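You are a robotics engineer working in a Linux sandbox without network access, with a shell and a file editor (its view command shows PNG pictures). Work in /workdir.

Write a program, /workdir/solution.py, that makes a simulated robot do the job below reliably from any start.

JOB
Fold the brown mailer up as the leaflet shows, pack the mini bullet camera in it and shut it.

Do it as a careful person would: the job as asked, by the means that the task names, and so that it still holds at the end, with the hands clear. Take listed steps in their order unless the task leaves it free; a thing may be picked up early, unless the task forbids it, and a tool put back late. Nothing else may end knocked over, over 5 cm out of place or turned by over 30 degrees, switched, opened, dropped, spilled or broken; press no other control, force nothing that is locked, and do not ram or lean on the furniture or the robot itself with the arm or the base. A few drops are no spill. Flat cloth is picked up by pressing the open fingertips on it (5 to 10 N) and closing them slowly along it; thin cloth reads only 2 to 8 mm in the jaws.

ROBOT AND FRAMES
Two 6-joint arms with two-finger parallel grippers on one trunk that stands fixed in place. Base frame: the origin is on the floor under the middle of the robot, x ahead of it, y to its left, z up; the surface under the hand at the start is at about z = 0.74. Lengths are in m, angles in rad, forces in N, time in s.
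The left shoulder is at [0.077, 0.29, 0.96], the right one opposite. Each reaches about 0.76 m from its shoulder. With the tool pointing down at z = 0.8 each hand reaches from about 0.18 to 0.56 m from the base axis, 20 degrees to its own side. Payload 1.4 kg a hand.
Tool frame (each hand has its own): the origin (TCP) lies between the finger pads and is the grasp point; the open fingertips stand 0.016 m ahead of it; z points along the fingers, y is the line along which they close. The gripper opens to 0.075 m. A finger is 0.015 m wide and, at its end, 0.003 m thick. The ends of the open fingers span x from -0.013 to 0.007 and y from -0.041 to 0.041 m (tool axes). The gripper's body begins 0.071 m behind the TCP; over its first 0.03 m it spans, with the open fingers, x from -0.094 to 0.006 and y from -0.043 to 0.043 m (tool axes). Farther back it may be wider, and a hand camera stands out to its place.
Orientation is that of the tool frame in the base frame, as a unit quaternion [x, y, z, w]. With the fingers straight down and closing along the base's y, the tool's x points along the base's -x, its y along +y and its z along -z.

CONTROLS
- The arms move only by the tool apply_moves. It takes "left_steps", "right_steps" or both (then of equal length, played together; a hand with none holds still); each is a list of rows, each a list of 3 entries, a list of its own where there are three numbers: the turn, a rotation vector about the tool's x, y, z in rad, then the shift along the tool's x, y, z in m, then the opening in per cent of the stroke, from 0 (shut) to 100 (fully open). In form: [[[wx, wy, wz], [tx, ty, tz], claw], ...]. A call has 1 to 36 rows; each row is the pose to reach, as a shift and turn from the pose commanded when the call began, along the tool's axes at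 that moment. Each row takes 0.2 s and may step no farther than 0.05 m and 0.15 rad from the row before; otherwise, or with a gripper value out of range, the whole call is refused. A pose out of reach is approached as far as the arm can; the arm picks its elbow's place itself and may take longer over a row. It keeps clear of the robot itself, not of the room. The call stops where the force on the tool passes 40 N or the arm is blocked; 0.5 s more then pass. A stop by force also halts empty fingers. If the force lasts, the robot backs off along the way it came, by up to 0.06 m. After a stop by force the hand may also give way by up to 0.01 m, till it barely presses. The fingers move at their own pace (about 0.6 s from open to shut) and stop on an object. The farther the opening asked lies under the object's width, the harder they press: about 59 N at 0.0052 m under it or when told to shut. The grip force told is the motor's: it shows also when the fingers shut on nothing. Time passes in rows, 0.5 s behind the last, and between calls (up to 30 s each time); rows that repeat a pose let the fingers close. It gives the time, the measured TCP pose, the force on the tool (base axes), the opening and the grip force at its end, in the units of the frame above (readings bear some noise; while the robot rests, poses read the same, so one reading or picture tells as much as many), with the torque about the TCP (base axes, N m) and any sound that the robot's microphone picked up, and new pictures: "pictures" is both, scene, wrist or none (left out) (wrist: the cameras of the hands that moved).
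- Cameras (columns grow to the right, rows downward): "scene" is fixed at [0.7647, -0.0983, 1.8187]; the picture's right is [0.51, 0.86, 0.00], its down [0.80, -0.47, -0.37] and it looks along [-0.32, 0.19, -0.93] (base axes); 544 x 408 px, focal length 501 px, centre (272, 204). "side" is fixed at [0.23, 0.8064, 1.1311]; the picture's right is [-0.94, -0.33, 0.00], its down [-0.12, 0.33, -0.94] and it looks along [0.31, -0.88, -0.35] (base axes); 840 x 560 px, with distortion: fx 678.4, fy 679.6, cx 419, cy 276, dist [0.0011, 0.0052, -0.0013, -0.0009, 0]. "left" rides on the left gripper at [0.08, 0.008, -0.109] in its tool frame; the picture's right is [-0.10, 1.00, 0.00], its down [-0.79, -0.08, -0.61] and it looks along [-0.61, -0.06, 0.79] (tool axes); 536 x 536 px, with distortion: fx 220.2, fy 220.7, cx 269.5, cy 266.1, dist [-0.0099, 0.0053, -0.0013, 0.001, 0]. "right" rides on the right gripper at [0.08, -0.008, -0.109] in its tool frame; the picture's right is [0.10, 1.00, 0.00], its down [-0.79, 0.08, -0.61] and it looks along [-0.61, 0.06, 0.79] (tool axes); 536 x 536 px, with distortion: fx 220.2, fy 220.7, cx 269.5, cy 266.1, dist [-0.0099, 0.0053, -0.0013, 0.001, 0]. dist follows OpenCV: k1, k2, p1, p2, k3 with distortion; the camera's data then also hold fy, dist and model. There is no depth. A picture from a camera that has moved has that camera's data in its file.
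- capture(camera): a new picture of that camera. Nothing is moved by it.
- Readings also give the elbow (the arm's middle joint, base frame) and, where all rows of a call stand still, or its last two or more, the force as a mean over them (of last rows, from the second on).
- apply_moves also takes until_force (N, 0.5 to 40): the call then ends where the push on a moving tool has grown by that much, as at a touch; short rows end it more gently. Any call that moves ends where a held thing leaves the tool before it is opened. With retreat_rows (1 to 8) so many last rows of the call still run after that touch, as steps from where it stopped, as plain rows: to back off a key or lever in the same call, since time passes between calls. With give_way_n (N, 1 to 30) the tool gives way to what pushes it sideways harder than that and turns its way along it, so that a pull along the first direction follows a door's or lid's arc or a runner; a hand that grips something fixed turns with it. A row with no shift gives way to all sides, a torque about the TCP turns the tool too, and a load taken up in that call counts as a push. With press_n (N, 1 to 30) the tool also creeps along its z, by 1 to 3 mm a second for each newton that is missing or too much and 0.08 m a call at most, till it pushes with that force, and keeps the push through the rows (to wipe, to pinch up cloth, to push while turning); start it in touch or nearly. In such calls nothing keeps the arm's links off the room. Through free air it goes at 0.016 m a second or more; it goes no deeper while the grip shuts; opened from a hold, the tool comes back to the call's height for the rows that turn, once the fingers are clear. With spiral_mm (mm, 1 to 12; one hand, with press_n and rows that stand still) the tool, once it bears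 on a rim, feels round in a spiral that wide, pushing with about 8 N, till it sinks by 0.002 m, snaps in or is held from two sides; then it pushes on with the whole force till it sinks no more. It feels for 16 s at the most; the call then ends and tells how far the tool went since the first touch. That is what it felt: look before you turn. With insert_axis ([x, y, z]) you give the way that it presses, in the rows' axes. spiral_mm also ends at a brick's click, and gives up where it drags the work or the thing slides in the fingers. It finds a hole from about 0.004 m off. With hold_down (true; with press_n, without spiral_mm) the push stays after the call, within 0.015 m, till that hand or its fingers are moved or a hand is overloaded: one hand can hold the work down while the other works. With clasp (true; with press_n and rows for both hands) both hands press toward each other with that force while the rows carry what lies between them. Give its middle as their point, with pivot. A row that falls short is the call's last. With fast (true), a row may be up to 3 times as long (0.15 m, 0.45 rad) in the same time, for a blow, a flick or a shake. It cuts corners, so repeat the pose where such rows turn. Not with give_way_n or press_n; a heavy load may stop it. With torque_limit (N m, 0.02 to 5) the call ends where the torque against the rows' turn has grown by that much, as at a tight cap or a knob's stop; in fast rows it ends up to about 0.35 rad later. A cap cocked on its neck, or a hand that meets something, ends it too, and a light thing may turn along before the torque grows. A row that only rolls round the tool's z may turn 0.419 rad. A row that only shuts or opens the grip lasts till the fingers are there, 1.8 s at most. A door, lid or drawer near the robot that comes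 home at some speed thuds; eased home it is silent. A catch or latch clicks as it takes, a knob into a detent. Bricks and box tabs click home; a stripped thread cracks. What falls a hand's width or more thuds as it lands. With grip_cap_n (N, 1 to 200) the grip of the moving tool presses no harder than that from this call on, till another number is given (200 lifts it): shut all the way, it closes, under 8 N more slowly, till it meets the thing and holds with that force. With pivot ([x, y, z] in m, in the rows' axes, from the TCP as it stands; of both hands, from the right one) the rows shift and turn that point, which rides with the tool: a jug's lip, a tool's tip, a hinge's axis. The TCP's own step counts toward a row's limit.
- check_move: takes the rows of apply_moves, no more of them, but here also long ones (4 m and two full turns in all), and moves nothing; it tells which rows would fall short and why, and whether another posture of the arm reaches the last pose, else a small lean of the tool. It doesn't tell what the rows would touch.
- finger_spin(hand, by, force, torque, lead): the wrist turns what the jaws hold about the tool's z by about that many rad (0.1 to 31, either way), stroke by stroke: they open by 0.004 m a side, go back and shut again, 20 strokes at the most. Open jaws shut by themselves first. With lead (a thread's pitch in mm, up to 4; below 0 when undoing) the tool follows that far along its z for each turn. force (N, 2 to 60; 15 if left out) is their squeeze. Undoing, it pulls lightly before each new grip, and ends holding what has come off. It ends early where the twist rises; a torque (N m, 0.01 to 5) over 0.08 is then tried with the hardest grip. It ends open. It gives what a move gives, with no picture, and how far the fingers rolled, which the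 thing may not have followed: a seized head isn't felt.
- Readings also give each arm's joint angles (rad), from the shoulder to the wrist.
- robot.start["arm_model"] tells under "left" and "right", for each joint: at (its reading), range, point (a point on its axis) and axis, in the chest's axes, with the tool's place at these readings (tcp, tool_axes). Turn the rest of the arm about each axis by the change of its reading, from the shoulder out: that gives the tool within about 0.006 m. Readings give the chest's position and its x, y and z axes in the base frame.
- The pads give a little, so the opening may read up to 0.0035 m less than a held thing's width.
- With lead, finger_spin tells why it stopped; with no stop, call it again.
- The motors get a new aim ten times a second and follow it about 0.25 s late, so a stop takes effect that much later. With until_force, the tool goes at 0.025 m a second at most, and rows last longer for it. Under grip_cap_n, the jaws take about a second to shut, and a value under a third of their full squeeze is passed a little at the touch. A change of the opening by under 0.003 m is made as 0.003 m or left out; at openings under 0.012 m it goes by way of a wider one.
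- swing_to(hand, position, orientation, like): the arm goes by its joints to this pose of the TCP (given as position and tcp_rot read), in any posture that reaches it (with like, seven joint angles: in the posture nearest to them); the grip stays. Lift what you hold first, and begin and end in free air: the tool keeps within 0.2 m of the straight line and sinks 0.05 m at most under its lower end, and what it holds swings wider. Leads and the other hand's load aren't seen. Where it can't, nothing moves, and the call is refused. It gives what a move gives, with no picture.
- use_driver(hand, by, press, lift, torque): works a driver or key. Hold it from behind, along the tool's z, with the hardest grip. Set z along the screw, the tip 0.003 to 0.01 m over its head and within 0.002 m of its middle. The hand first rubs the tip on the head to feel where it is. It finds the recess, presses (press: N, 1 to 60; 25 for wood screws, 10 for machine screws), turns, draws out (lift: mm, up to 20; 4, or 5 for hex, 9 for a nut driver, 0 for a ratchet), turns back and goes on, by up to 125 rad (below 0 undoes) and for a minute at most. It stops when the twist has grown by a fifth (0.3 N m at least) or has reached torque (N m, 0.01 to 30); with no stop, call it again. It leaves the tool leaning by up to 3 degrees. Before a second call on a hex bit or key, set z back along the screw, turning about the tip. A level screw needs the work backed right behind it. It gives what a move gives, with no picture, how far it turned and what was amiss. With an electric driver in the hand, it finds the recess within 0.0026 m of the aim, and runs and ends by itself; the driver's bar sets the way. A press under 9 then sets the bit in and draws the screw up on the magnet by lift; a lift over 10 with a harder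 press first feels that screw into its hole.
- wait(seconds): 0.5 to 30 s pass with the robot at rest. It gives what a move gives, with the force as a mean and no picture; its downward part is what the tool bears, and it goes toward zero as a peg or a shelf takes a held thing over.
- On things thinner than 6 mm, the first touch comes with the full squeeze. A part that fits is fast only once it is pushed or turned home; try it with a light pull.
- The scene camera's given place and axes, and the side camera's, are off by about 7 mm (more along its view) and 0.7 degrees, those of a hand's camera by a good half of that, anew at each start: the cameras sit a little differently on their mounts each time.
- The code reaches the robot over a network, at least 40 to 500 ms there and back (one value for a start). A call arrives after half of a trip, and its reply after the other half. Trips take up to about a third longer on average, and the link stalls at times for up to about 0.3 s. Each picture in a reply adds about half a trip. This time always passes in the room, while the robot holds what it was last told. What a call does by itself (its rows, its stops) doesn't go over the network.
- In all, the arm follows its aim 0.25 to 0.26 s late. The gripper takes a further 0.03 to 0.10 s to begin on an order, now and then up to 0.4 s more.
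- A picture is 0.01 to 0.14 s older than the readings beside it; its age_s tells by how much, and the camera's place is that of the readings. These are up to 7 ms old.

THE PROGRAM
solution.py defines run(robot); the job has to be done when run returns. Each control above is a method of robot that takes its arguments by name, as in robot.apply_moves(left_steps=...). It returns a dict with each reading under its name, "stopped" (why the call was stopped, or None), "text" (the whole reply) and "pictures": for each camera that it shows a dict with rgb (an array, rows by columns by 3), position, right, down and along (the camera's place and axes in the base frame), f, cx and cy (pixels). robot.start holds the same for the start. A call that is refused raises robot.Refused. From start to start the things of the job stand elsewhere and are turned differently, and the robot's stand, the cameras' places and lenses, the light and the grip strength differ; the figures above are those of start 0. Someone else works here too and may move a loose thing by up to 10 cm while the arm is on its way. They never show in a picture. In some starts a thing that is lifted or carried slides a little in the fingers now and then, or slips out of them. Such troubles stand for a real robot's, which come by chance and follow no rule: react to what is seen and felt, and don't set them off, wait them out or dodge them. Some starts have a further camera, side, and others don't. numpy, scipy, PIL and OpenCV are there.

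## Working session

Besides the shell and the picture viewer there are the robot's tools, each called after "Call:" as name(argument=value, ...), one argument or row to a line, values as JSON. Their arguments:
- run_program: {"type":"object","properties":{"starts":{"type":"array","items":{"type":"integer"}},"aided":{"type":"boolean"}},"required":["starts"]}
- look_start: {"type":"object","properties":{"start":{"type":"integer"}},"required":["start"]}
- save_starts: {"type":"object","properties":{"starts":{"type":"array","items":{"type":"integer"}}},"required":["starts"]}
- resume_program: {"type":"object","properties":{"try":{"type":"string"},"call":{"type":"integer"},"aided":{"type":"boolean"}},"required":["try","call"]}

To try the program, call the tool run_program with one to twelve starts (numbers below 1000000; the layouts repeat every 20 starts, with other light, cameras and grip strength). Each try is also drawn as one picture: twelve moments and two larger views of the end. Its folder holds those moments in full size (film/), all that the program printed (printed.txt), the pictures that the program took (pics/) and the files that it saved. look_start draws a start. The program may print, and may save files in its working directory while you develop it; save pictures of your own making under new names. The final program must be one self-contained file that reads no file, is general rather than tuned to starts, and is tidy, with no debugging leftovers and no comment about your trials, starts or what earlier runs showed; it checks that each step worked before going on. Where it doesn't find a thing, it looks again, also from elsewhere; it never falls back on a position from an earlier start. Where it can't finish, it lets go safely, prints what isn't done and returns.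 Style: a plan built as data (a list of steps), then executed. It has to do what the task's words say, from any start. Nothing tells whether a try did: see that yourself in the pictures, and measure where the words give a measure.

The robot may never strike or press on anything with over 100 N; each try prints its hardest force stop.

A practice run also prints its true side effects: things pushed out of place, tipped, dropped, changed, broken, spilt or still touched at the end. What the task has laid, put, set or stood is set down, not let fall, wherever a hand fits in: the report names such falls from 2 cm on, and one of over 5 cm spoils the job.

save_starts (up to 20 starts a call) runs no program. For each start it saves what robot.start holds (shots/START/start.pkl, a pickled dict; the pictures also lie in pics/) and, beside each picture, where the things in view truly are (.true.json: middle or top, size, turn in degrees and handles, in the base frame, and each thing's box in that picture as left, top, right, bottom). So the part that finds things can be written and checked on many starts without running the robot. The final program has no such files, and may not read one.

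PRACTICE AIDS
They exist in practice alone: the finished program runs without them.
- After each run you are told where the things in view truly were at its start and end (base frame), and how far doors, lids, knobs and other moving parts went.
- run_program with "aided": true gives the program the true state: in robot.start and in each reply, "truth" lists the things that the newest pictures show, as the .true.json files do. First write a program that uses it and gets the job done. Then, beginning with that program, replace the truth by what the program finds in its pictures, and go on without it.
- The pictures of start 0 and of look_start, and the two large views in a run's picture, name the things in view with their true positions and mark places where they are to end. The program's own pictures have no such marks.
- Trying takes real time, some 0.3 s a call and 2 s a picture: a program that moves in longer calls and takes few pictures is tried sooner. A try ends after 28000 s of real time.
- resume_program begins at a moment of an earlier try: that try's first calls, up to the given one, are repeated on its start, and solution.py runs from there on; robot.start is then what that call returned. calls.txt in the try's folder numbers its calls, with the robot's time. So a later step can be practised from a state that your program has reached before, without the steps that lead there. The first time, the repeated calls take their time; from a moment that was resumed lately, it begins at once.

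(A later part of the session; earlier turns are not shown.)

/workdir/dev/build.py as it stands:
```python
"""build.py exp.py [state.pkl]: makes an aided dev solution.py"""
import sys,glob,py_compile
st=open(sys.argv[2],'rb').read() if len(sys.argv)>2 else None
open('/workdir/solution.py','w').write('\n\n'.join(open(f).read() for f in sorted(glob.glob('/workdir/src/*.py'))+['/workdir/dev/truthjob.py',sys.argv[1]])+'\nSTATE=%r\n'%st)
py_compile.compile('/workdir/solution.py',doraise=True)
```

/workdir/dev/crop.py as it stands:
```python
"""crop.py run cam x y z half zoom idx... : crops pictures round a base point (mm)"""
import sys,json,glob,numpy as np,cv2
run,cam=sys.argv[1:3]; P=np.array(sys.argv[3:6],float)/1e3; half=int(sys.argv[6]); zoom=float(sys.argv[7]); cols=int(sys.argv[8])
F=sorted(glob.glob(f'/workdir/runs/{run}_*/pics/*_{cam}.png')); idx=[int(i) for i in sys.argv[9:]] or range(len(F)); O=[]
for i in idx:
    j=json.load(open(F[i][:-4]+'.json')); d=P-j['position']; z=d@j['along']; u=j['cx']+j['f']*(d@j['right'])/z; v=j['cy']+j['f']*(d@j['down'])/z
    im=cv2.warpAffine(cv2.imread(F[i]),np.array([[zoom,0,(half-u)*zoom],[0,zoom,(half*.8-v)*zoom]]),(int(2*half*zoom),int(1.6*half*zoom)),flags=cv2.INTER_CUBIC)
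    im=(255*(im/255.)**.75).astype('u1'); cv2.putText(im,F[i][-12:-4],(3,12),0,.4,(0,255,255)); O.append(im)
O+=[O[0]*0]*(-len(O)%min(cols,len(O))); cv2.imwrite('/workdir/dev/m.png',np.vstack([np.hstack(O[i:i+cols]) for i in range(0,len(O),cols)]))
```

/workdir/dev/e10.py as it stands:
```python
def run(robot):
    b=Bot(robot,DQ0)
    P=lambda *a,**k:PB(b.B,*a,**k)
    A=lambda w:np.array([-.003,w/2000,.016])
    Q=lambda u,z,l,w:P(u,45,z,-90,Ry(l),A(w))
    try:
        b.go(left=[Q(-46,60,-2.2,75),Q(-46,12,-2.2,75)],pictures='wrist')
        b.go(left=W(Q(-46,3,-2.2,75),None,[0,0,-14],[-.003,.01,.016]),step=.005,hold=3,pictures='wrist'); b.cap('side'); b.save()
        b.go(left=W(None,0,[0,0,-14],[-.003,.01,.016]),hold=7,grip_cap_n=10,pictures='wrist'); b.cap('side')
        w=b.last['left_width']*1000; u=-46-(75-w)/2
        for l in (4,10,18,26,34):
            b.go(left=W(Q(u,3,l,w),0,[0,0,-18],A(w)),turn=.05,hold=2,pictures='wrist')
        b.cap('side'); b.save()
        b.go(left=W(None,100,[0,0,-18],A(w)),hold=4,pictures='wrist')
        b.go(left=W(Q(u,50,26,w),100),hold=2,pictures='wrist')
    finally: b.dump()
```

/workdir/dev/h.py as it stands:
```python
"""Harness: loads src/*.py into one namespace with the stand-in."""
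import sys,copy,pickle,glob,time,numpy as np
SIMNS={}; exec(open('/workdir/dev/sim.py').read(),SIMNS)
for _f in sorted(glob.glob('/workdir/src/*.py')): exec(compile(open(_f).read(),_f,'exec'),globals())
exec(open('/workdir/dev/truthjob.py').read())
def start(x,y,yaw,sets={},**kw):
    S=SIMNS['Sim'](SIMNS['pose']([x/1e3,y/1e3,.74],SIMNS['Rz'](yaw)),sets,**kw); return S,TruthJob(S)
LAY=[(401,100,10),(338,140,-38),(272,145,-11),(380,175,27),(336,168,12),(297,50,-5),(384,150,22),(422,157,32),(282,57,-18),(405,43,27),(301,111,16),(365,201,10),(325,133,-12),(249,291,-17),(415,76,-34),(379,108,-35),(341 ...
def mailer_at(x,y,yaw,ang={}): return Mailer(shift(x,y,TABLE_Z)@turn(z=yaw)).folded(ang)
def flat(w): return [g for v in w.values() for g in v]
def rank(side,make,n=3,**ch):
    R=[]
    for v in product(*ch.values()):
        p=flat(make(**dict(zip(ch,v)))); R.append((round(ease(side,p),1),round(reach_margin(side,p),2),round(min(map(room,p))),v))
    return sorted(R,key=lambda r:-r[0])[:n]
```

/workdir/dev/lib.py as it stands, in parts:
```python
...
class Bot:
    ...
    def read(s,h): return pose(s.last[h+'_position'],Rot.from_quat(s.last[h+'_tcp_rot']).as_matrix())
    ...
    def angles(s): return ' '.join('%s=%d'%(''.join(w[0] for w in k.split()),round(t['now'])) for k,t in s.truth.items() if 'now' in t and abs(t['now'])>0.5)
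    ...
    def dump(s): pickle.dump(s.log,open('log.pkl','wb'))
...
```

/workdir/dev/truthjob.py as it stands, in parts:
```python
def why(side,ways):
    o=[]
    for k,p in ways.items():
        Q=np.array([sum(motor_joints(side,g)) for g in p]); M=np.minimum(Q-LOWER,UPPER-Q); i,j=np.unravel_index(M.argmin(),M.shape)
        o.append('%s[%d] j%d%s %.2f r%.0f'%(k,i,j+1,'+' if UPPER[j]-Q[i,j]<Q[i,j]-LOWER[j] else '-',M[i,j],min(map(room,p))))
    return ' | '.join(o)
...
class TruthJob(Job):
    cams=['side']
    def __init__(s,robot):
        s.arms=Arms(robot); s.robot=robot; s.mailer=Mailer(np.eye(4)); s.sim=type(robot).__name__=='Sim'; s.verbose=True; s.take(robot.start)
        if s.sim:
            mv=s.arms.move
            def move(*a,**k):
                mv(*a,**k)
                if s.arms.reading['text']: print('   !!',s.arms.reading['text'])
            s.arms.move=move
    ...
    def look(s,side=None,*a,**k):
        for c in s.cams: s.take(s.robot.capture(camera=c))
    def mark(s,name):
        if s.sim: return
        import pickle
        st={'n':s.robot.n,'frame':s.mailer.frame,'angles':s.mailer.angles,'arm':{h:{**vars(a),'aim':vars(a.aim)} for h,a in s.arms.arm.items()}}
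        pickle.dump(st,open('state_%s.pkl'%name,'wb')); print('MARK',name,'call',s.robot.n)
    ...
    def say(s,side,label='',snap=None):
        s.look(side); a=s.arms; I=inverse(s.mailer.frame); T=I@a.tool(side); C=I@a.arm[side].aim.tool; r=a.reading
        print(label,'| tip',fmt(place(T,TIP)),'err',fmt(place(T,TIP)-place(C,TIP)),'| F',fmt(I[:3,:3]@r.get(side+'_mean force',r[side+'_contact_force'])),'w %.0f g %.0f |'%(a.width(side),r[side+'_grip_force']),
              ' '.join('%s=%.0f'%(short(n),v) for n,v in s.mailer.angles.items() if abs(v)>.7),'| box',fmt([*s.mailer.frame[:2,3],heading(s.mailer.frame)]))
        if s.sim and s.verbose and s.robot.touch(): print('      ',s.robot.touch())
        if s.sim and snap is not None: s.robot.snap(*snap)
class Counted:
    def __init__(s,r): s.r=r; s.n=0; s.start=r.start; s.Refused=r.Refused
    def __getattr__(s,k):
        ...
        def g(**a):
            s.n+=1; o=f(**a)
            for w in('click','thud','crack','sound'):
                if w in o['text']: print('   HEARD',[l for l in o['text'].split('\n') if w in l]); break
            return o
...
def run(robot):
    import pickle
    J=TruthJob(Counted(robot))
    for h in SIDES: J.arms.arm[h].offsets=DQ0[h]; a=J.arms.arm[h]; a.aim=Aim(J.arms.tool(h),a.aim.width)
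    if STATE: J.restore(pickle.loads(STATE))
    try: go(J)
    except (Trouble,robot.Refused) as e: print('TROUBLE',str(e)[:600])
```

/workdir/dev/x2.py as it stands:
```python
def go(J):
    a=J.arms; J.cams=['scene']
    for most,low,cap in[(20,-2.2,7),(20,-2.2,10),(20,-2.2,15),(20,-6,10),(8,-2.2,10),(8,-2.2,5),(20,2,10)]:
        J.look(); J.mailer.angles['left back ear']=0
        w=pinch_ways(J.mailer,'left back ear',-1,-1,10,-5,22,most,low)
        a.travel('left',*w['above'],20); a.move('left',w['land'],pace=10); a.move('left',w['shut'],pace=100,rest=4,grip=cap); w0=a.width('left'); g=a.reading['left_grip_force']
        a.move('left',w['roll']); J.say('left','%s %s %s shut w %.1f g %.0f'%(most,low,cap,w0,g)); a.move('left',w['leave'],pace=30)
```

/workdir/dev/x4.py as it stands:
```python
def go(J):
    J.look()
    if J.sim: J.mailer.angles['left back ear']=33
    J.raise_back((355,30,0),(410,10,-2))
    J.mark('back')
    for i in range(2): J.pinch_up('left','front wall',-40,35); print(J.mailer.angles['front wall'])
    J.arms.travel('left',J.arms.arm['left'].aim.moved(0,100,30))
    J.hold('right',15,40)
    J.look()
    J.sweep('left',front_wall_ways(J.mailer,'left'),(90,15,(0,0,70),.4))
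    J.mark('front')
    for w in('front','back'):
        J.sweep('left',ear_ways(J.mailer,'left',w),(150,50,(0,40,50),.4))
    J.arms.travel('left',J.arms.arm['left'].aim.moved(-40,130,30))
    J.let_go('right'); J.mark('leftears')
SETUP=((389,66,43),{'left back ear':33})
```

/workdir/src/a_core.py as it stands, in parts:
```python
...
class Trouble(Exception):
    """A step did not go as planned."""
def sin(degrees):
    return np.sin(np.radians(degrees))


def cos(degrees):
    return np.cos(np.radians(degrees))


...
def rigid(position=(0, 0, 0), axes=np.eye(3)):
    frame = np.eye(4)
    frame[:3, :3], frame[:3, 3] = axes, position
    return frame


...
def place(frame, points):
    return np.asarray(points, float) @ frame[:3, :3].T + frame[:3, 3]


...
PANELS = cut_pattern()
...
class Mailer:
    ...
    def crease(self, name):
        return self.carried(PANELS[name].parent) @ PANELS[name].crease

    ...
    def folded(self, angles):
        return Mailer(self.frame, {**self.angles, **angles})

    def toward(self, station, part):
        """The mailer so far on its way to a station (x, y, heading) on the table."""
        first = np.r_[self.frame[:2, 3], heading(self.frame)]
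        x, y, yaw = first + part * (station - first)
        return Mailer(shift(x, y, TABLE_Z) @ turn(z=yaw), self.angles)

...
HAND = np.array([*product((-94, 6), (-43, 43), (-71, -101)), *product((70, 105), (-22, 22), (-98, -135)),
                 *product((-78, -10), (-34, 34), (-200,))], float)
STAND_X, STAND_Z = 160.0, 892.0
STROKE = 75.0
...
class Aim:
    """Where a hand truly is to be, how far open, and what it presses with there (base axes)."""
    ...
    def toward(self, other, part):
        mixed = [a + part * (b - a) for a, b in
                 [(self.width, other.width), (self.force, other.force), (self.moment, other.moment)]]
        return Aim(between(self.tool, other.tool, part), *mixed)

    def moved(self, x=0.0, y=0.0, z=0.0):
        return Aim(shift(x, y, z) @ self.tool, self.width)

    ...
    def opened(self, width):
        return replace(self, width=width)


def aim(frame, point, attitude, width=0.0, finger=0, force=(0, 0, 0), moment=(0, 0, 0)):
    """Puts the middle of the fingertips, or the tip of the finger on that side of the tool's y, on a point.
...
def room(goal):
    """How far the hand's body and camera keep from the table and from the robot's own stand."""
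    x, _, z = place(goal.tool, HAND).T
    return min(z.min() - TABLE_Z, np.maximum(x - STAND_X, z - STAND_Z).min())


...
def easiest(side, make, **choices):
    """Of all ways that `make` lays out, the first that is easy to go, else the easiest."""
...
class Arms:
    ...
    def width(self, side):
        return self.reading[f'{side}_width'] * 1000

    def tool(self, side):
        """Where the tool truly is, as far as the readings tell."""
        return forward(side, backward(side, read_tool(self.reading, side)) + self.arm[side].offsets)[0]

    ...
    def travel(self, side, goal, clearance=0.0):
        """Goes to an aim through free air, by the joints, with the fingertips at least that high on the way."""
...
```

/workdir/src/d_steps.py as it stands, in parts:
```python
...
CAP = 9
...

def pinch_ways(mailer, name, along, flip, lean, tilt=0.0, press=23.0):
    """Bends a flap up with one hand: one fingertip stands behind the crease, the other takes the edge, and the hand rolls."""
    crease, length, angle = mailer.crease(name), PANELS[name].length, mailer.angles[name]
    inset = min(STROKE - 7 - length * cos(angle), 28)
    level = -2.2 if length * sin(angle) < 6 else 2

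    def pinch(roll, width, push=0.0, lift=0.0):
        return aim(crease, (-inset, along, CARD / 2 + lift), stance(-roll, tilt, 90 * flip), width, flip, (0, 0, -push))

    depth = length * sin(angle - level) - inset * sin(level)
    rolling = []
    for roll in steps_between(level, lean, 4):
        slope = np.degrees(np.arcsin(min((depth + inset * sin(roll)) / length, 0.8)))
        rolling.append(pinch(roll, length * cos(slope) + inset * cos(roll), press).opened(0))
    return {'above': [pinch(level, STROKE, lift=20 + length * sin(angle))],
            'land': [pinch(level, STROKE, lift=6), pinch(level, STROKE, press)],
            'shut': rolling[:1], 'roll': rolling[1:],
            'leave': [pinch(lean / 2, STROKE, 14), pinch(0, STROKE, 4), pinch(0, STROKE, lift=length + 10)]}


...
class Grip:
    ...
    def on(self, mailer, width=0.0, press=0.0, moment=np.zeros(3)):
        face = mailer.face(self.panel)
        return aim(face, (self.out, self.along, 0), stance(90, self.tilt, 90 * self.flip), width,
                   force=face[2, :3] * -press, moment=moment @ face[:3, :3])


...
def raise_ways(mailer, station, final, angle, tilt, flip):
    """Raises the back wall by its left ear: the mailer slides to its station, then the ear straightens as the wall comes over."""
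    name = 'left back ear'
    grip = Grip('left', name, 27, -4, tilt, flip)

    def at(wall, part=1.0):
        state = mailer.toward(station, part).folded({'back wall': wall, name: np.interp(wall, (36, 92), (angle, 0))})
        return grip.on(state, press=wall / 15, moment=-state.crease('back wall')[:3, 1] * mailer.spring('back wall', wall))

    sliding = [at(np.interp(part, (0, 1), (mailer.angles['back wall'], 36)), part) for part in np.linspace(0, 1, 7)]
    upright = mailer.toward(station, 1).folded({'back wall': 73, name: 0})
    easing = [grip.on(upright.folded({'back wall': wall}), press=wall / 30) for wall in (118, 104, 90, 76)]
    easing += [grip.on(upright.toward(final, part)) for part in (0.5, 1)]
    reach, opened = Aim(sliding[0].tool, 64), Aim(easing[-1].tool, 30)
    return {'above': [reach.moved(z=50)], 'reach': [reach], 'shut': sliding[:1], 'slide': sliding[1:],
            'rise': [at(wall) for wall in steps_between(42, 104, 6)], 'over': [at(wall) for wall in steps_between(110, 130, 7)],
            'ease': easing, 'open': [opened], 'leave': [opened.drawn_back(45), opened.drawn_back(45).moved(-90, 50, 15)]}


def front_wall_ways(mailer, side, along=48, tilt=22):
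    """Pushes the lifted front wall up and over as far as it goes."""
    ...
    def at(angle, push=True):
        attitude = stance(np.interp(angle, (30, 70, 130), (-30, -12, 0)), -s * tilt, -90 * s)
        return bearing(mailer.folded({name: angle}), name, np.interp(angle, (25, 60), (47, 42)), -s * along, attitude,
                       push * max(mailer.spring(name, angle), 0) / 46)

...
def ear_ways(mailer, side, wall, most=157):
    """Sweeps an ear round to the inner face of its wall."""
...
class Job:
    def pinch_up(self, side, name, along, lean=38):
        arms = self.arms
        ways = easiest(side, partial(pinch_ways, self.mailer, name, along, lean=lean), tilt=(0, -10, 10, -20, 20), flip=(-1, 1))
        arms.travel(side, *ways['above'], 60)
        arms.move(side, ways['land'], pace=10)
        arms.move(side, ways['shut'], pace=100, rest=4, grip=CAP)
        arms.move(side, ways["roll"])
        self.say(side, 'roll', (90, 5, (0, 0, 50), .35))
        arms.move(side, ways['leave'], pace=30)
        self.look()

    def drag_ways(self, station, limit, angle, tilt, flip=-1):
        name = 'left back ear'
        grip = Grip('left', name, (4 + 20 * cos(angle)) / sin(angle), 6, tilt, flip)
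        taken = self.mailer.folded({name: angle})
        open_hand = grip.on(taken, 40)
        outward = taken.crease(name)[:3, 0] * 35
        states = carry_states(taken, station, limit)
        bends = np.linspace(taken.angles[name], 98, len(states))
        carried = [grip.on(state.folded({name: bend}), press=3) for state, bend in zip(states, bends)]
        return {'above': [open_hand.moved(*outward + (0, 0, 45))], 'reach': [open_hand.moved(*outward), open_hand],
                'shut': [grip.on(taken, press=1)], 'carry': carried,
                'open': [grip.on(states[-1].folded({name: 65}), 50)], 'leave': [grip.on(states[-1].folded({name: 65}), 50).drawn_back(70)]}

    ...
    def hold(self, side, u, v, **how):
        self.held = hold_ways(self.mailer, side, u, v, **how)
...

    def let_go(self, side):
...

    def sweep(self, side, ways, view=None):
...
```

View /workdir/dev/m.png

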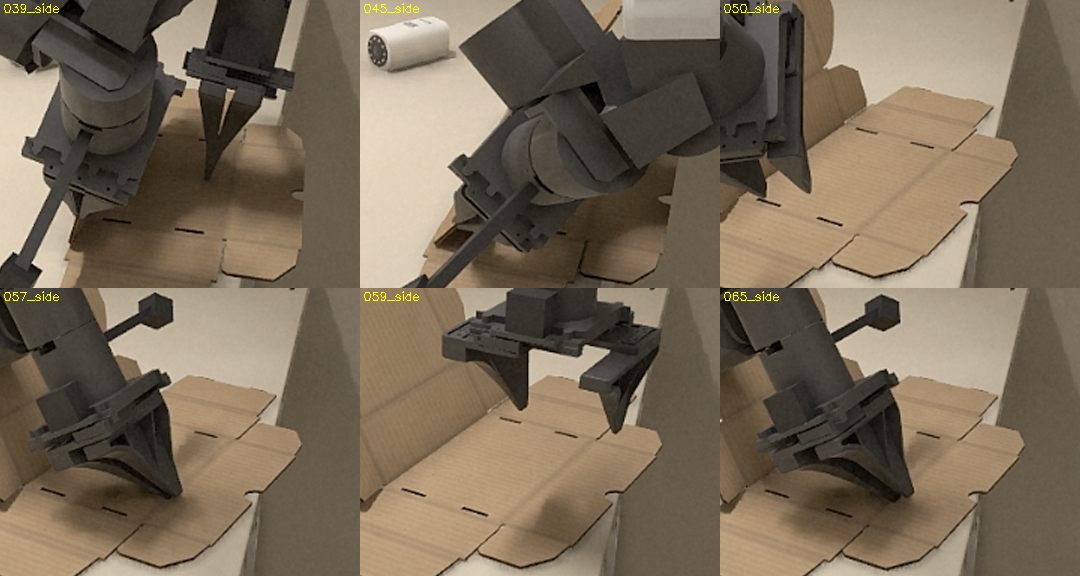

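```bash
cd /workdir; python - <<'E'
s=open('/workdir/src/d_steps.py').read()
s=s.replace("def pinch_ways(mailer, name, along, flip, lean, tilt=0.0, press=23.0):","def pinch_ways(mailer, name, along, flip, lean, dip, tilt=0.0, press=23.0):")
s=s.replace("level = -2.2 if length","level = -dip if length")
s=s.replace("depth = length * sin(angle - level) - inset * sin(level)","depth = length * sin(angle - max(level, -2)) - inset * sin(level)")
a=s.index("    def pinch_up"); b=s.index("    def drag_ways")
s=s[:a]+'''    def pinch_up(self, side, name, along, lean=38, flips=(-1, 1)):
        arms = self.arms
        for dip in (4, 6.5, 2):
            ways = easiest(side, partial(pinch_ways, self.mailer, name, along, lean=lean, dip=dip), tilt=(0, -10, 10, -20, 20), flip=flips)
            arms.travel(side, *ways['above'], 60)
            arms.move(side, ways['land'], pace=10)
            arms.move(side, ways['shut'], pace=100, rest=4, grip=CAP)
            self.say(side, 'shut')
            if arms.width(side) > PANELS[name].length * cos(self.mailer.angles[name]) - 5:
                break
            arms.move(side, ways['leave'][1:], pace=30)
            self.look()
        arms.move(side, ways["roll"])
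        self.say(side, 'roll', (90, 5, (0, 0, 50), .35))
        arms.move(side, ways['leave'], pace=30)
        self.look()

'''+s[b:]
s=s.replace("""    upright = mailer.toward(station, 1).folded({'back wall': 73, name: 0})
    easing = [grip.on(upright.folded({'back wall': wall}), press=wall / 30) for wall in (118, 104, 90, 76)]""","""    upright = mailer.toward(station, 1).folded({'back wall': 77, name: 16})
    easing = [grip.on(upright.folded({'back wall': wall, name: (118 - wall) / 3}), press=wall / 30) for wall in (118, 104, 90, 78)]""")
s=s.replace("CAP = 9","CAP = 10")
open('/workdir/src/d_steps.py','w').write(s)
s=open('/workdir/dev/truthjob.py').read()
s=s.replace("    cams=['side']","    cams=['side','scene']")
open('/workdir/dev/truthjob.py','w').write(s)
E
cat > dev/t1.py <<'E'
exec(open('/workdir/dev/h.py').read())
m=mailer_at(381,25,-15,{'back wall':60})
print(why('left',front_wall_ways(m,'left')))
T=rigid((275.9,115.6,808.5),Rotation.from_quat([0.778, 0.557, 0.001, 0.291]).as_matrix()); print(room(Aim(T)),place(T,HAND).round())
m=mailer_at(389,66,43,{'left back ear':33})
print(why('left',raise_ways(m,(355,30,0),(420,10,0),70,42,-1)))
m=mailer_at(420,10,0,{'back wall':60,'front wall':20})
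print(why('left',front_wall_ways(m,'left')))
E
python dev/t1.py
```

```text
above[0] j3+ 0.25 r9 | reach[0] j3+ 0.22 r9 | sweep[0] j3+ 0.26 r18 | leave[3] j3+ 0.65 r69
11.203551736376653 [[ 180.   75.  878.]
 [ 170.   89.  903.]
 [ 254.   57.  917.]
 [ 245.   71.  942.]
 [ 218.  162.  846.]
 [ 208.  175.  871.]
 [ 292.  144.  885.]
 [ 283.  157.  910.]
 [ 252.  225.  857.]
 [ 239.  242.  888.]
 [ 290.  216.  877.]
 [ 278.  233.  908.]
 [ 265.  256.  846.]
 [ 253.  272.  877.]
 [ 303.  246.  866.]
 [ 291.  263.  897.]
 [ 152.  145.  984.]
 [ 211.  131. 1015.]
 [ 178.  204.  962.]
 [ 236.  190.  993.]]
above[0] j4+ 0.28 r65 | reach[0] j4+ 0.40 r15 | shut[0] j4+ 0.40 r15 | slide[0] j4+ 0.39 r32 | rise[9] j6- 0.66 r25 | over[3] j3+ 0.29 r10 | ease[0] j3+ 0.46 r18 | open[0] j5- 0.77 r37 | leave[1] j5- 0.74 r69
above[0] j3+ 0.48 r36 | reach[0] j3+ 0.46 r14 | sweep[0] j3+ 0.50 r28 | leave[3] j3+ 0.80 r97
```

```bash
cd /workdir; sed -i 's/STAND_X, STAND_Z = 160.0, 892.0/STAND_X, STAND_Z = 172.0, 902.0/' src/a_core.py; sed -i 's/(30, 70, 130), (-30, -12, 0)/(30, 70, 130), (-27, -12, 0)/' src/d_steps.py; sed -i 's/(410,10,-2)/(425,15,-4)/; s/-40,35)/-40,33,(1,))/' dev/x4.py; cat > dev/t1.py <<'E'
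exec(open('/workdir/dev/h.py').read())
m=mailer_at(389,66,43,{'left back ear':33})
print(why('left',raise_ways(m,(355,30,0),(425,15,-4),70,42,-1)))
m=mailer_at(425,15,-4,{'back wall':60,'front wall':20})
print(why('left',front_wall_ways(m,'left')))
print(rank('left',partial(pinch_ways,m.folded({'front wall':0}),'front wall',-40,lean=33,dip=4),tilt=(0,-10,10,20),flip=(1,-1),n=8))
m=mailer_at(425,15,-4,{'back wall':60,'front wall':75})
for w in('back','front'): print(' ',w,why('left',ear_ways(m,'left',w)))
E
python dev/t1.py;  python dev/mc.py dev/x4.py 2; python dev/build.py dev/x4.py runs/025_start0/state_dragged.pkl
```

```text
above[0] j4+ 0.28 r65 | reach[0] j4+ 0.40 r15 | shut[0] j4+ 0.40 r15 | slide[0] j4+ 0.39 r32 | rise[9] j6- 0.66 r25 | over[3] j3+ 0.29 r10 | ease[0] j3+ 0.46 r18 | open[0] j5- 0.75 r37 | leave[0] j4+ 0.74 r69
above[0] j3+ 0.48 r35 | reach[0] j3+ 0.46 r24 | sweep[0] j3+ 0.50 r37 | leave[3] j3+ 0.80 r93
[(np.float64(2.8), np.float64(0.42), 64, (20, 1)), (np.float64(2.1), np.float64(0.31), 68, (10, 1)), (np.float64(1.1), np.float64(0.17), 70, (0, 1)), (np.float64(0.4), np.float64(0.07), 39, (20, -1)), (np.float64(0.1), np.float64(0.01), 56, (10, -1)), (np.float64(-0.4), np.float64(-0.06), 70, (0, -1)), (np.float64(-0.8), np.float64(-0.13), 56, (-10, 1)), (np.float64(-1.0), np.float64(-0.15), 68, (-10, -1))]
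  back above[0] j4+ 0.77 r83 | reach[0] j5- 0.81 r32 | sweep[0] j5- 0.82 r44 | leave[4] j3+ 0.96 r58
  front above[0] j3+ 0.61 r88 | reach[0] j3+ 0.62 r74 | sweep[0] j3+ 0.71 r59 | leave[4] j6- 0.66 r64
 e=0 0 -0 | fw=65 bw=50 lfe=90 lbe=85 
 e=0 4 -1 | fw=68 bw=58 lfe=91 lbe=83 
```

Call:
resume_program(
  try="025_start0",
  call=19,
  aided=true,
)

```text
start 0: the program ran to its end; ended at 79 s after 32 calls; force stops 0; side effects: none; picture: runs/028_start0/film.png
truly, at the start (base frame, m): brown mailer middle [0.401, 0.1, 0.741], turned -80.0 degrees; mini bullet camera middle [0.537, -0.235, 0.761], turned 145.0 degrees; brown mailer inside top [0.405, 0.101, 0.743], turned -80.0 degrees; brown mailer front wall middle [0.319, 0.086, 0.741], turned to 0.0 degrees (shut 90.0, open 0.0); brown mailer left front ear middle [0.301, 0.199, 0.741], turned to -0.0 degrees (shut 90.0, open 0.0); brown mailer left outer wall middle [0.38, 0.221, 0.741], turned to -0.0 degrees (shut 90.0, open 0.0); brown mailer right front ear middle [0.339, -0.025, 0.741], turned to -0.0 degrees (shut 90.0, open 0.0); brown mailer left wall top middle [0.375, 0.253, 0.741], turned to 0.0 degrees (shut 90.0, open 0.0); brown mailer back wall middle [0.483, 0.114, 0.741], turned to -0.0 degrees (shut 90.0, open 0.0); brown mailer left inner wall middle [0.369, 0.284, 0.741], turned to 0.0 degrees (shut 90.0, open 0.0); brown mailer right outer wall middle [0.421, -0.02, 0.741], turned to -0.0 degrees (shut 90.0, open 0.0); brown mailer left back ear middle [0.462, 0.226, 0.741], turned to 0.0 degrees (shut 90.0, open 0.0); brown mailer right wall top middle [0.427, -0.052, 0.741], turned to 0.0 degrees (shut 90.0, open 0.0); brown mailer right back ear middle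 [0.5, 0.002, 0.741], turned to 0.0 degrees (shut 90.0, open 0.0); brown mailer right inner wall middle [0.432, -0.084, 0.741], turned to 0.0 degrees (shut 90.0, open 0.0); brown mailer lid middle [0.563, 0.128, 0.741], turned to -0.0 degrees (shut 90.0, open 0.0)
truly, at the end (base frame, m): brown mailer middle [0.414, 0.012, 0.741], turned -95.0 degrees; mini bullet camera middle [0.537, -0.235, 0.761], turned 145.0 degrees; brown mailer inside top [0.418, 0.011, 0.743], turned -95.0 degrees; brown mailer front wall middle [0.332, 0.019, 0.748], turned to 13.0 degrees (shut 90.0, open 0.0); brown mailer left front ear middle [0.344, 0.132, 0.748], turned to 1.1 degrees (shut 90.0, open 0.0); brown mailer left outer wall middle [0.425, 0.134, 0.742], turned to 0.3 degrees (shut 90.0, open 0.0); brown mailer left wall top middle [0.428, 0.166, 0.742], turned to 0.5 degrees (shut 90.0, open 0.0); brown mailer right front ear middle [0.323, -0.094, 0.748], turned to 0.1 degrees (shut 90.0, open 0.0); brown mailer left back ear middle [0.481, 0.119, 0.77], turned to 18.7 degrees (shut 90.0, open 0.0); brown mailer left inner wall middle [0.431, 0.198, 0.742], turned to -0.0 degrees (shut 90.0, open 0.0); brown mailer back wall middle [0.479, 0.006, 0.768], turned to 67.5 degrees (shut 90.0, open 0.0); brown mailer right wall top middle [0.4, -0.142, 0.742], turned to -0.0 degrees (shut 90.0, open 0.0); brown mailer right outer wall middle [0.403, -0.11, 0.742], turned to 0.0 degrees (shut 90.0, open 0.0); brown mailer right inner wall middle [0.397, -0.174, 0.742], turned to 0.0 degrees (shut 90.0, open 0.0); brown mailer lid middle [0.511, 0.003, 0.843], turned to -1.5 degrees (shut 90.0, open 0.0); brown mailer left lid wing middle [0.523, 0.105, 0.842], turned to -7.8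 degrees (shut 90.0, open 0.0)
truly, parts that move: brown mailer front wall turns from 90 (shut) to 0 (open) degrees: 0 at the start, 0 to 13 on the way, 13 at the end; brown mailer left front ear turns from 90 (shut) to 0 (open) degrees: -0 at the start, -0 to 1.1 on the way, 1.1 at the end; brown mailer left outer wall turns from 90 (shut) to 0 (open) degrees: -0 at the start, -0.4 to 0.9 on the way, 0.3 at the end; brown mailer right front ear turns from 90 (shut) to 0 (open) degrees: -0 at the start, -0 to 0.1 on the way, 0.1 at the end; brown mailer left wall top turns from 90 (shut) to 0 (open) degrees: 0 at the start, -0.1 to 0.5 on the way, 0.5 at the end; brown mailer back wall turns from 90 (shut) to 0 (open) degrees: -0 at the start, -0 to 130 on the way, 67.5 at the end; brown mailer left inner wall turns from 90 (shut) to 0 (open) degrees: 0 at the start, -0.1 to 0 on the way, -0 at the end; brown mailer right outer wall turns from 90 (shut) to 0 (open) degrees: -0 at the start, -0 to 0.1 on the way, 0 at the end
above[0] j4+ 0.29 r66 | reach[0] j4+ 0.40 r16 | shut[0] j4+ 0.40 r16 | slide[0] j4+ 0.39 r32 | rise[9] j6- 0.66 r25 | over[3] j3+ 0.29 r10 | ease[0] j3+ 0.46 r18 | open[0] j5- 0.75 r37 | leave[0] j4+ 0.74 r69
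shut | tip 88 101 34 err 0 -7 7 | F -1 -1 3 w 2 g 59 | lbe=67 | box 400 60 45
slid | tip 66 101 45 err -8 -1 3 | F 2 1 4 w 2 g 60 | bw=34 lbe=68 | box 353 23 3
half | tip 51 125 29 err -3 4 -5 | F 1 -1 5 w 2 g 59 | bw=103 l=-9 lbe=-2 llw=-20 | box 353 23 3
raised | tip 33 126 23 err -4 1 -4 | F -1 2 3 w 2 g 59 | bw=130 l=-8 llw=-19 | box 348 22 -1
free | tip -44 195 81 err -2 0 -2 | F 4 2 -1 w 30 g 0 | bw=130 l=-8 lfe=1 lbe=19 llw=-8 | box 419 11 -6
MARK back call 45
shut | tip -83 46 -3 err -11 4 -3 | F 0 0 22 w 56 g 4 | bw=69 l=-2 lfe=1 lbe=19 llw=-8 | box 414 11 -5
TROUBLE the left arm was stopped: stopped in row 11 (left hand): the arm was blocked; the commanded pose is now the measured one
```

```bash
cd /workdir; tail -3 runs/028_start0/calls.txt; python dev/crop.py 028 side 330 50 770 90 2.5 2 -2 -1; ls runs/028_start0/film; grep -n "def \|press\|level" dev/e10.py | head -20
```

```text
49 75.1 s capture
50 75.3 s capture
51 79.2 s apply_moves
00_27s.png
01_27s.png
02_34s.png
03_37s.png
04_44s.png
05_49s.png
06_56s.png
07_59s.png
08_65s.png
09_68s.png
10_75s.png
11_79s.png
1:def run(robot):
```

View /workdir/dev/m.png

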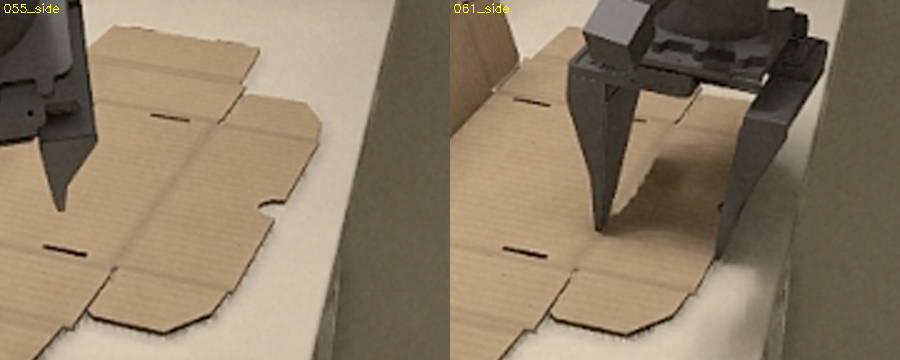

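```bash
cd /workdir; python - <<'E'
s=open('/workdir/src/d_steps.py').read()
a=s.index("    def pinch_up"); b=s.index("    def drag_ways")
s=s[:a]+'''    def pinch_up(self, side, name, along, lean=38, flips=(-1, 1)):
        arms, dip = self.arms, 3.0
        for step in (2.5, 2, 1.5, 1.5):
            ways = easiest(side, partial(pinch_ways, self.mailer, name, along, lean=lean, dip=dip), tilt=(0, -10, 10, -20, 20), flip=flips)
            arms.travel(side, *ways['above'], 60)
            arms.move(side, ways['land'], pace=10)
            self.say(side, 'land')
            landed = arms.tool(side)
            arms.move(side, ways['shut'], pace=100, rest=3, grip=CAP)
            self.say(side, 'shut')
            caught = arms.width(side) > ways['shut'][0].width + 4
            drift = (arms.tool(side) - landed)[:3, 3] @ self.mailer.crease(name)[:3, 0]
            print('dip', dip, 'drift %.1f' % drift)
            if caught:
                arms.move(side, ways['roll'])
                self.say(side, 'roll', (90, 5, (0, 0, 50), .35))
                caught = arms.width(side) > 25
                arms.move(side, ways['unroll'], pace=30)
                drift = -1
            arms.move(side, ways['leave'], pace=30)
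            self.look()
            if caught:
                return
            dip += step if drift < 0 else -step
        raise Trouble(f'the {name} does not come up')

'''+s[b:]
s=s.replace("""            'shut': rolling[:1], 'roll': rolling[1:],
            'leave': [pinch(lean / 2, STROKE, 14), pinch(0, STROKE, 4), pinch(0, STROKE, lift=length + 10)]}""","""            'shut': [rolling[0].opened(length * cos(angle) - 4)], 'roll': rolling[1:], 'unroll': [pinch(lean / 2, STROKE, 14)],
            'leave': [pinch(0, STROKE, 4), pinch(0, STROKE, lift=length + 10)]}""").replace("CAP = 10","CAP = 8")
open('/workdir/src/d_steps.py','w').write(s)
s=open('/workdir/dev/truthjob.py').read()
s=s.replace("s.r=r; s.n=0;","s.r=r; s.n=0; s.log=[]; s.J=None;").replace("""            s.n+=1; o=f(**a)
""","""            s.n+=1; o=f(**a)
            s.log.append(dict(n=s.n,k=k,a=a,o={x:y for x,y in o.items() if x!='pictures'},arm={h:dict(cmd=m.commanded,aim=vars(m.aim),off=m.offsets) for h,m in s.J.arms.arm.items()} if s.J else None))
""").replace("    J=TruthJob(Counted(robot))\n","    J=TruthJob(Counted(robot)); J.robot.J=J\n")
s+="    finally: pickle.dump(J.robot.log,open('log.pkl','wb'))\n"
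s=s.replace("cams=['side','scene']","cams=['scene']")
open('/workdir/dev/truthjob.py','w').write(s)
E
cat > dev/x4.py <<'E'
def go(J):
    J.look()
    for i in range(2): J.pinch_up('left','front wall',-40,33,(1,)); print(J.mailer.angles['front wall'])
    J.arms.travel('left',J.arms.arm['left'].aim.moved(0,100,30))
    J.hold('right',15,40)
    J.look()
    J.sweep('left',front_wall_ways(J.mailer,'left'),(90,15,(0,0,70),.4))
    J.mark('front')
    for w in('front','back'):
        J.sweep('left',ear_ways(J.mailer,'left',w),(150,50,(0,40,50),.4))
    J.arms.travel('left',J.arms.arm['left'].aim.moved(-40,130,30))
    J.let_go('right'); J.mark('leftears')
SETUP=((419,11,-6),{'left back ear':19,'back wall':70})
E
python dev/mc.py dev/x4.py 2; python dev/build.py dev/x4.py runs/028_start0/state_back.pkl
```

```text
 e=0 0 -0 | fw=66 bw=57 lfe=73 lbe=86 
 e=0 4 -1 | fw=67 bw=57 lfe=91 lbe=83 
```

Call:
resume_program(
  try="028_start0",
  call=45,
  aided=true,
)

```text
start 0: the program ran to its end; ended at 118 s after 38 calls; force stops 0; side effects: none; picture: runs/029_start0/film.png
truly, at the start (base frame, m): brown mailer middle [0.401, 0.1, 0.741], turned -80.0 degrees; mini bullet camera middle [0.537, -0.235, 0.761], turned 145.0 degrees; brown mailer inside top [0.405, 0.101, 0.743], turned -80.0 degrees; brown mailer front wall middle [0.319, 0.086, 0.741], turned to 0.0 degrees (shut 90.0, open 0.0); brown mailer left front ear middle [0.301, 0.199, 0.741], turned to -0.0 degrees (shut 90.0, open 0.0); brown mailer left outer wall middle [0.38, 0.221, 0.741], turned to -0.0 degrees (shut 90.0, open 0.0); brown mailer right front ear middle [0.339, -0.025, 0.741], turned to -0.0 degrees (shut 90.0, open 0.0); brown mailer left wall top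 middle [0.375, 0.253, 0.741], turned to 0.0 degrees (shut 90.0, open 0.0); brown mailer back wall middle [0.483, 0.114, 0.741], turned to -0.0 degrees (shut 90.0, open 0.0); brown mailer left inner wall middle [0.369, 0.284, 0.741], turned to 0.0 degrees (shut 90.0, open 0.0); brown mailer right outer wall middle [0.421, -0.02, 0.741], turned to -0.0 degrees (shut 90.0, open 0.0); brown mailer left back ear middle [0.462, 0.226, 0.741], turned to 0.0 degrees (shut 90.0, open 0.0); brown mailer right wall top middle [0.427, -0.052, 0.741], turned to 0.0 degrees (shut 90.0, open 0.0); brown mailer right back ear middle [0.5, 0.002, 0.741], turned to 0.0 degrees (shut 90.0, open 0.0); brown mailer right inner wall middle [0.432, -0.084, 0.741], turned to 0.0 degrees (shut 90.0, open 0.0); brown mailer lid middle [0.563, 0.128, 0.741], turned to -0.0 degrees (shut 90.0, open 0.0)
truly, at the end (base frame, m): brown mailer middle [0.405, 0.009, 0.741], turned -96.0 degrees; mini bullet camera middle [0.537, -0.235, 0.761], turned 145.0 degrees; brown mailer inside top [0.409, 0.009, 0.743], turned -96.0 degrees; brown mailer front wall middle [0.323, 0.018, 0.742], turned to 0.0 degrees (shut 90.0, open 0.0); brown mailer left front ear middle [0.336, 0.131, 0.742], turned to 1.2 degrees (shut 90.0, open 0.0); brown mailer left outer wall middle [0.418, 0.131, 0.742], turned to 0.0 degrees (shut 90.0, open 0.0); brown mailer right front ear middle [0.312, -0.095, 0.742], turned to 0.2 degrees (shut 90.0, open 0.0); brown mailer left wall top middle [0.422, 0.163, 0.742], turned to 0.8 degrees (shut 90.0, open 0.0); brown mailer back wall middle [0.473, 0.002, 0.767], turned to 61.5 degrees (shut 90.0, open 0.0); brown mailer left back ear middle [0.477, 0.114, 0.77], turned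 to 20.3 degrees (shut 90.0, open 0.0); brown mailer right wall top middle [0.389, -0.145, 0.742], turned to 0.2 degrees (shut 90.0, open 0.0); brown mailer right outer wall middle [0.392, -0.113, 0.742], turned to 0.0 degrees (shut 90.0, open 0.0); brown mailer left inner wall middle [0.425, 0.195, 0.742], turned to -0.0 degrees (shut 90.0, open 0.0); brown mailer right inner wall middle [0.386, -0.176, 0.742], turned to 0.2 degrees (shut 90.0, open 0.0); brown mailer lid middle [0.512, -0.002, 0.838], turned to -1.0 degrees (shut 90.0, open 0.0); brown mailer left lid wing middle [0.526, 0.1, 0.837], turned to -7.9 degrees (shut 90.0, open 0.0)
truly, parts that move: brown mailer front wall turns from 90 (shut) to 0 (open) degrees: 0 at the start, 0 to 0 on the way, 0 at the end; brown mailer left front ear turns from 90 (shut) to 0 (open) degrees: -0 at the start, -0 to 2 on the way, 1.2 at the end; brown mailer left outer wall turns from 90 (shut) to 0 (open) degrees: -0 at the start, -1 to 0.9 on the way, 0 at the end; brown mailer right front ear turns from 90 (shut) to 0 (open) degrees: -0 at the start, -0 to 0.2 on the way, 0.2 at the end; brown mailer left wall top turns from 90 (shut) to 0 (open) degrees: 0 at the start, -0.1 to 1 on the way, 0.8 at the end; brown mailer back wall turns from 90 (shut) to 0 (open) degrees: -0 at the start, -0 to 129.4 on the way, 61.5 at the end; brown mailer left inner wall turns from 90 (shut) to 0 (open) degrees: 0 at the start, -0.1 to 0 on the way, -0 at the end; brown mailer right outer wall turns from 90 (shut) to 0 (open) degrees: -0 at the start, -0 to 0.2 on the way, 0 at the end
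land | tip -92 44 -3 err -11 4 -4 | F 0 2 24 w 75 g 0 | bw=69 l=-1 lfe=1 lbe=20 low=1 lwt=1 llw=-8 | box 418 10 -7
shut | tip -85 45 -3 err -8 5 -4 | F -1 0 22 w 61 g 6 | bw=69 l=-1 lfe=1 lbe=20 lwt=1 llw=-8 | box 417 10 -7
dip 3.0 drift -6.3
roll | tip -59 41 4 err 10 0 -17 | F 3 1 20 w 18 g 0 | bw=64 l=-1 lfe=1 lbe=20 lwt=1 llw=-8 | box 415 10 -7
land | tip -91 44 -3 err -10 4 -2 | F 6 0 26 w 74 g 0 | bw=63 l=-1 lfe=1 lbe=20 lwt=1 llw=-8 | box 414 10 -7
shut | tip -89 45 -4 err -14 4 -4 | F 1 -1 24 w 62 g 6 | bw=62 l=-1 lfe=1 lbe=20 lwt=1 llw=-8 | box 411 10 -7
dip 5.5 drift 0.6
roll | tip -52 39 -0 err 13 -3 -21 | F 7 -2 18 w 0 g 0 | bw=62 l=-1 lfe=1 lbe=20 lwt=1 llw=-8 | box 408 10 -6
land | tip -90 44 -1 err -9 4 1 | F 6 -1 26 w 74 g 0 | bw=62 l=-1 lfe=1 lbe=20 lwt=1 llw=-8 | box 408 10 -6
shut | tip -94 45 -4 err -19 4 -2 | F 2 -1 26 w 56 g 6 | bw=62 l=-1 lfe=1 lbe=20 lwt=1 llw=-8 | box 406 10 -6
dip 7.5 drift 5.0
land | tip -93 46 -3 err -11 6 -2 | F 5 1 26 w 74 g 0 | bw=62 l=-1 lfe=1 lbe=20 lwt=1 llw=-8 | box 409 10 -6
shut | tip -91 46 -3 err -14 6 -2 | F 0 0 24 w 64 g 5 | bw=62 l=-1 lfe=1 lbe=20 lwt=1 llw=-8 | box 408 10 -6
dip 6.0 drift -0.9
roll | tip -57 41 -0 err 11 -1 -21 | F 2 0 16 w 0 g 0 | bw=62 l=-1 lfe=1 lbe=20 lwt=1 llw=-8 | box 405 9 -6
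TROUBLE the front wall does not come up
```

```bash
cd /workdir; cat dev/e10.py; cat runs/016_start0/printed.txt | cut -c1-200; cat runs/025_start0/printed.txt | head -8| cut -c1-200; ls runs/029_start0; python dev/crop.py 029 side 330 50 770 90 2.5 2 -2 -1 2>/dev/null
```

```text
def run(robot):
    b=Bot(robot,DQ0)
    P=lambda *a,**k:PB(b.B,*a,**k)
    A=lambda w:np.array([-.003,w/2000,.016])
    Q=lambda u,z,l,w:P(u,45,z,-90,Ry(l),A(w))
    try:
        b.go(left=[Q(-46,60,-2.2,75),Q(-46,12,-2.2,75)],pictures='wrist')
        b.go(left=W(Q(-46,3,-2.2,75),None,[0,0,-14],[-.003,.01,.016]),step=.005,hold=3,pictures='wrist'); b.cap('side'); b.save()
        b.go(left=W(None,0,[0,0,-14],[-.003,.01,.016]),hold=7,grip_cap_n=10,pictures='wrist'); b.cap('side')
        w=b.last['left_width']*1000; u=-46-(75-w)/2
        for l in (4,10,18,26,34):
            b.go(left=W(Q(u,3,l,w),0,[0,0,-18],A(w)),turn=.05,hold=2,pictures='wrist')
        b.cap('side'); b.save()
        b.go(left=W(None,100,[0,0,-18],A(w)),hold=4,pictures='wrist')
        b.go(left=W(Q(u,50,26,w),100),hold=2,pictures='wrist')
    finally: b.dump()
1 l tip -84 45 10 | err -0 0 -0 r 0 0 0 | F -1 -0 2 | w 75.1 g 0  box 0 0 0
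2 l tip -80 50 -2 | err -7 5 -4 r 1 1 -0 | F -1 1 13 | w 74.9 g 0  box 0 0 0
saved 3
4 l tip -77 51 -2 | err -4 6 -4 r 1 0 -0 | F -1 1 14 | w 54.4 g 14  box -6 0 0
6 l tip -60 50 -1 | err -4 5 -4 r 2 1 -0 | F -2 2 16 | w 54.4 g 14 fw=6 box -6 0 0
7 l tip -60 50 -1 | err -4 5 -4 r 2 0 -1 | F -3 2 16 | w 54.2 g 13 fw=12 box -6 0 0
8 l tip -59 49 -1 | err -3 4 -4 r 1 0 -1 | F -3 1 17 | w 54.2 g 13 fw=20 box -6 0 0
9 l tip -58 49 -0 | err -2 4 -3 r 1 0 -1 | F -4 2 17 | w 54.2 g 13 fw=28 box -6 0 0
10 l tip -57 48 0 | err -1 3 -3 r 1 -0 -1 | F -5 2 18 | w 54.2 g 13 fw=35 box -6 0 0
saved 11
12 l tip -65 48 5 | err -9 3 2 r 1 2 -0 | F -4 1 18 | w 74.0 g 0 fw=11 box -6 0 0
13 l tip -79 44 59 | err 2 -1 -3 r -1 -0 -0 | F 3 -2 -1 | w 75.1 g 0 fw=11 box -3 1 0
land | tip 71 112 -4 err -6 5 -6 | F 1 0 22 w 75 g 0 |  | box 401 100 10
shut | tip 70 105 -4 err -7 3 -6 | F -2 1 21 w 62 g 12 |  | box 401 102 10
roll | tip 64 107 9 err -10 10 -13 | F 5 -1 18 w 46 g 13 | lbe=41 | box 403 99 9
free | tip 76 112 61 err 1 2 -0 | F 1 0 -1 w 75 g 0 | lbe=14 | box 402 99 9
MARK pinched call 10
reach | tip 75 113 17 err -2 0 -2 | F 2 0 -1 w 39 g 0 | lbe=16 | box 403 94 9
shut | tip 73 119 25 err -1 -5 5 | F 2 1 2 w 2 g 59 | lbe=40 | box 405 85 8
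carried | tip 68 90 40 err 23 -34 13 | F 2 1 10 w 2 g 59 | bw=2 lbe=88 | box 401 74 43
calls.txt
film
film.png
log.pkl
pics
printed.txt
solution.py
```

```bash
cd /workdir; ls runs/016_start0/pics | grep png | tr '\n' ' '; python dev/crop.py 016 side 315 130 755 50 4 3; cp dev/m.png /tmp/a.png; python - <<'E'
import cv2,glob,numpy as np
F=sorted(glob.glob('/workdir/runs/016_start0/pics/*_left.png')); O=[]
for i in(1,2,7):
    im=cv2.imread(F[i])[150:390,120:420]; O.append(cv2.resize((255*(im/255.)**.7).astype('u1'),(400,320)))
a=cv2.imread('/tmp/a.png'); cv2.imwrite('/workdir/dev/m.png',np.vstack([a,np.hstack(O)]))
E
```

```text
000_left.png 000_right.png 000_scene.png 000_side.png 001_left.png 002_left.png 004_side.png 005_left.png 007_side.png 008_left.png 009_left.png 010_left.png 012_left.png 013_left.png 014_side.png 015_left.png 017_left.png 
```

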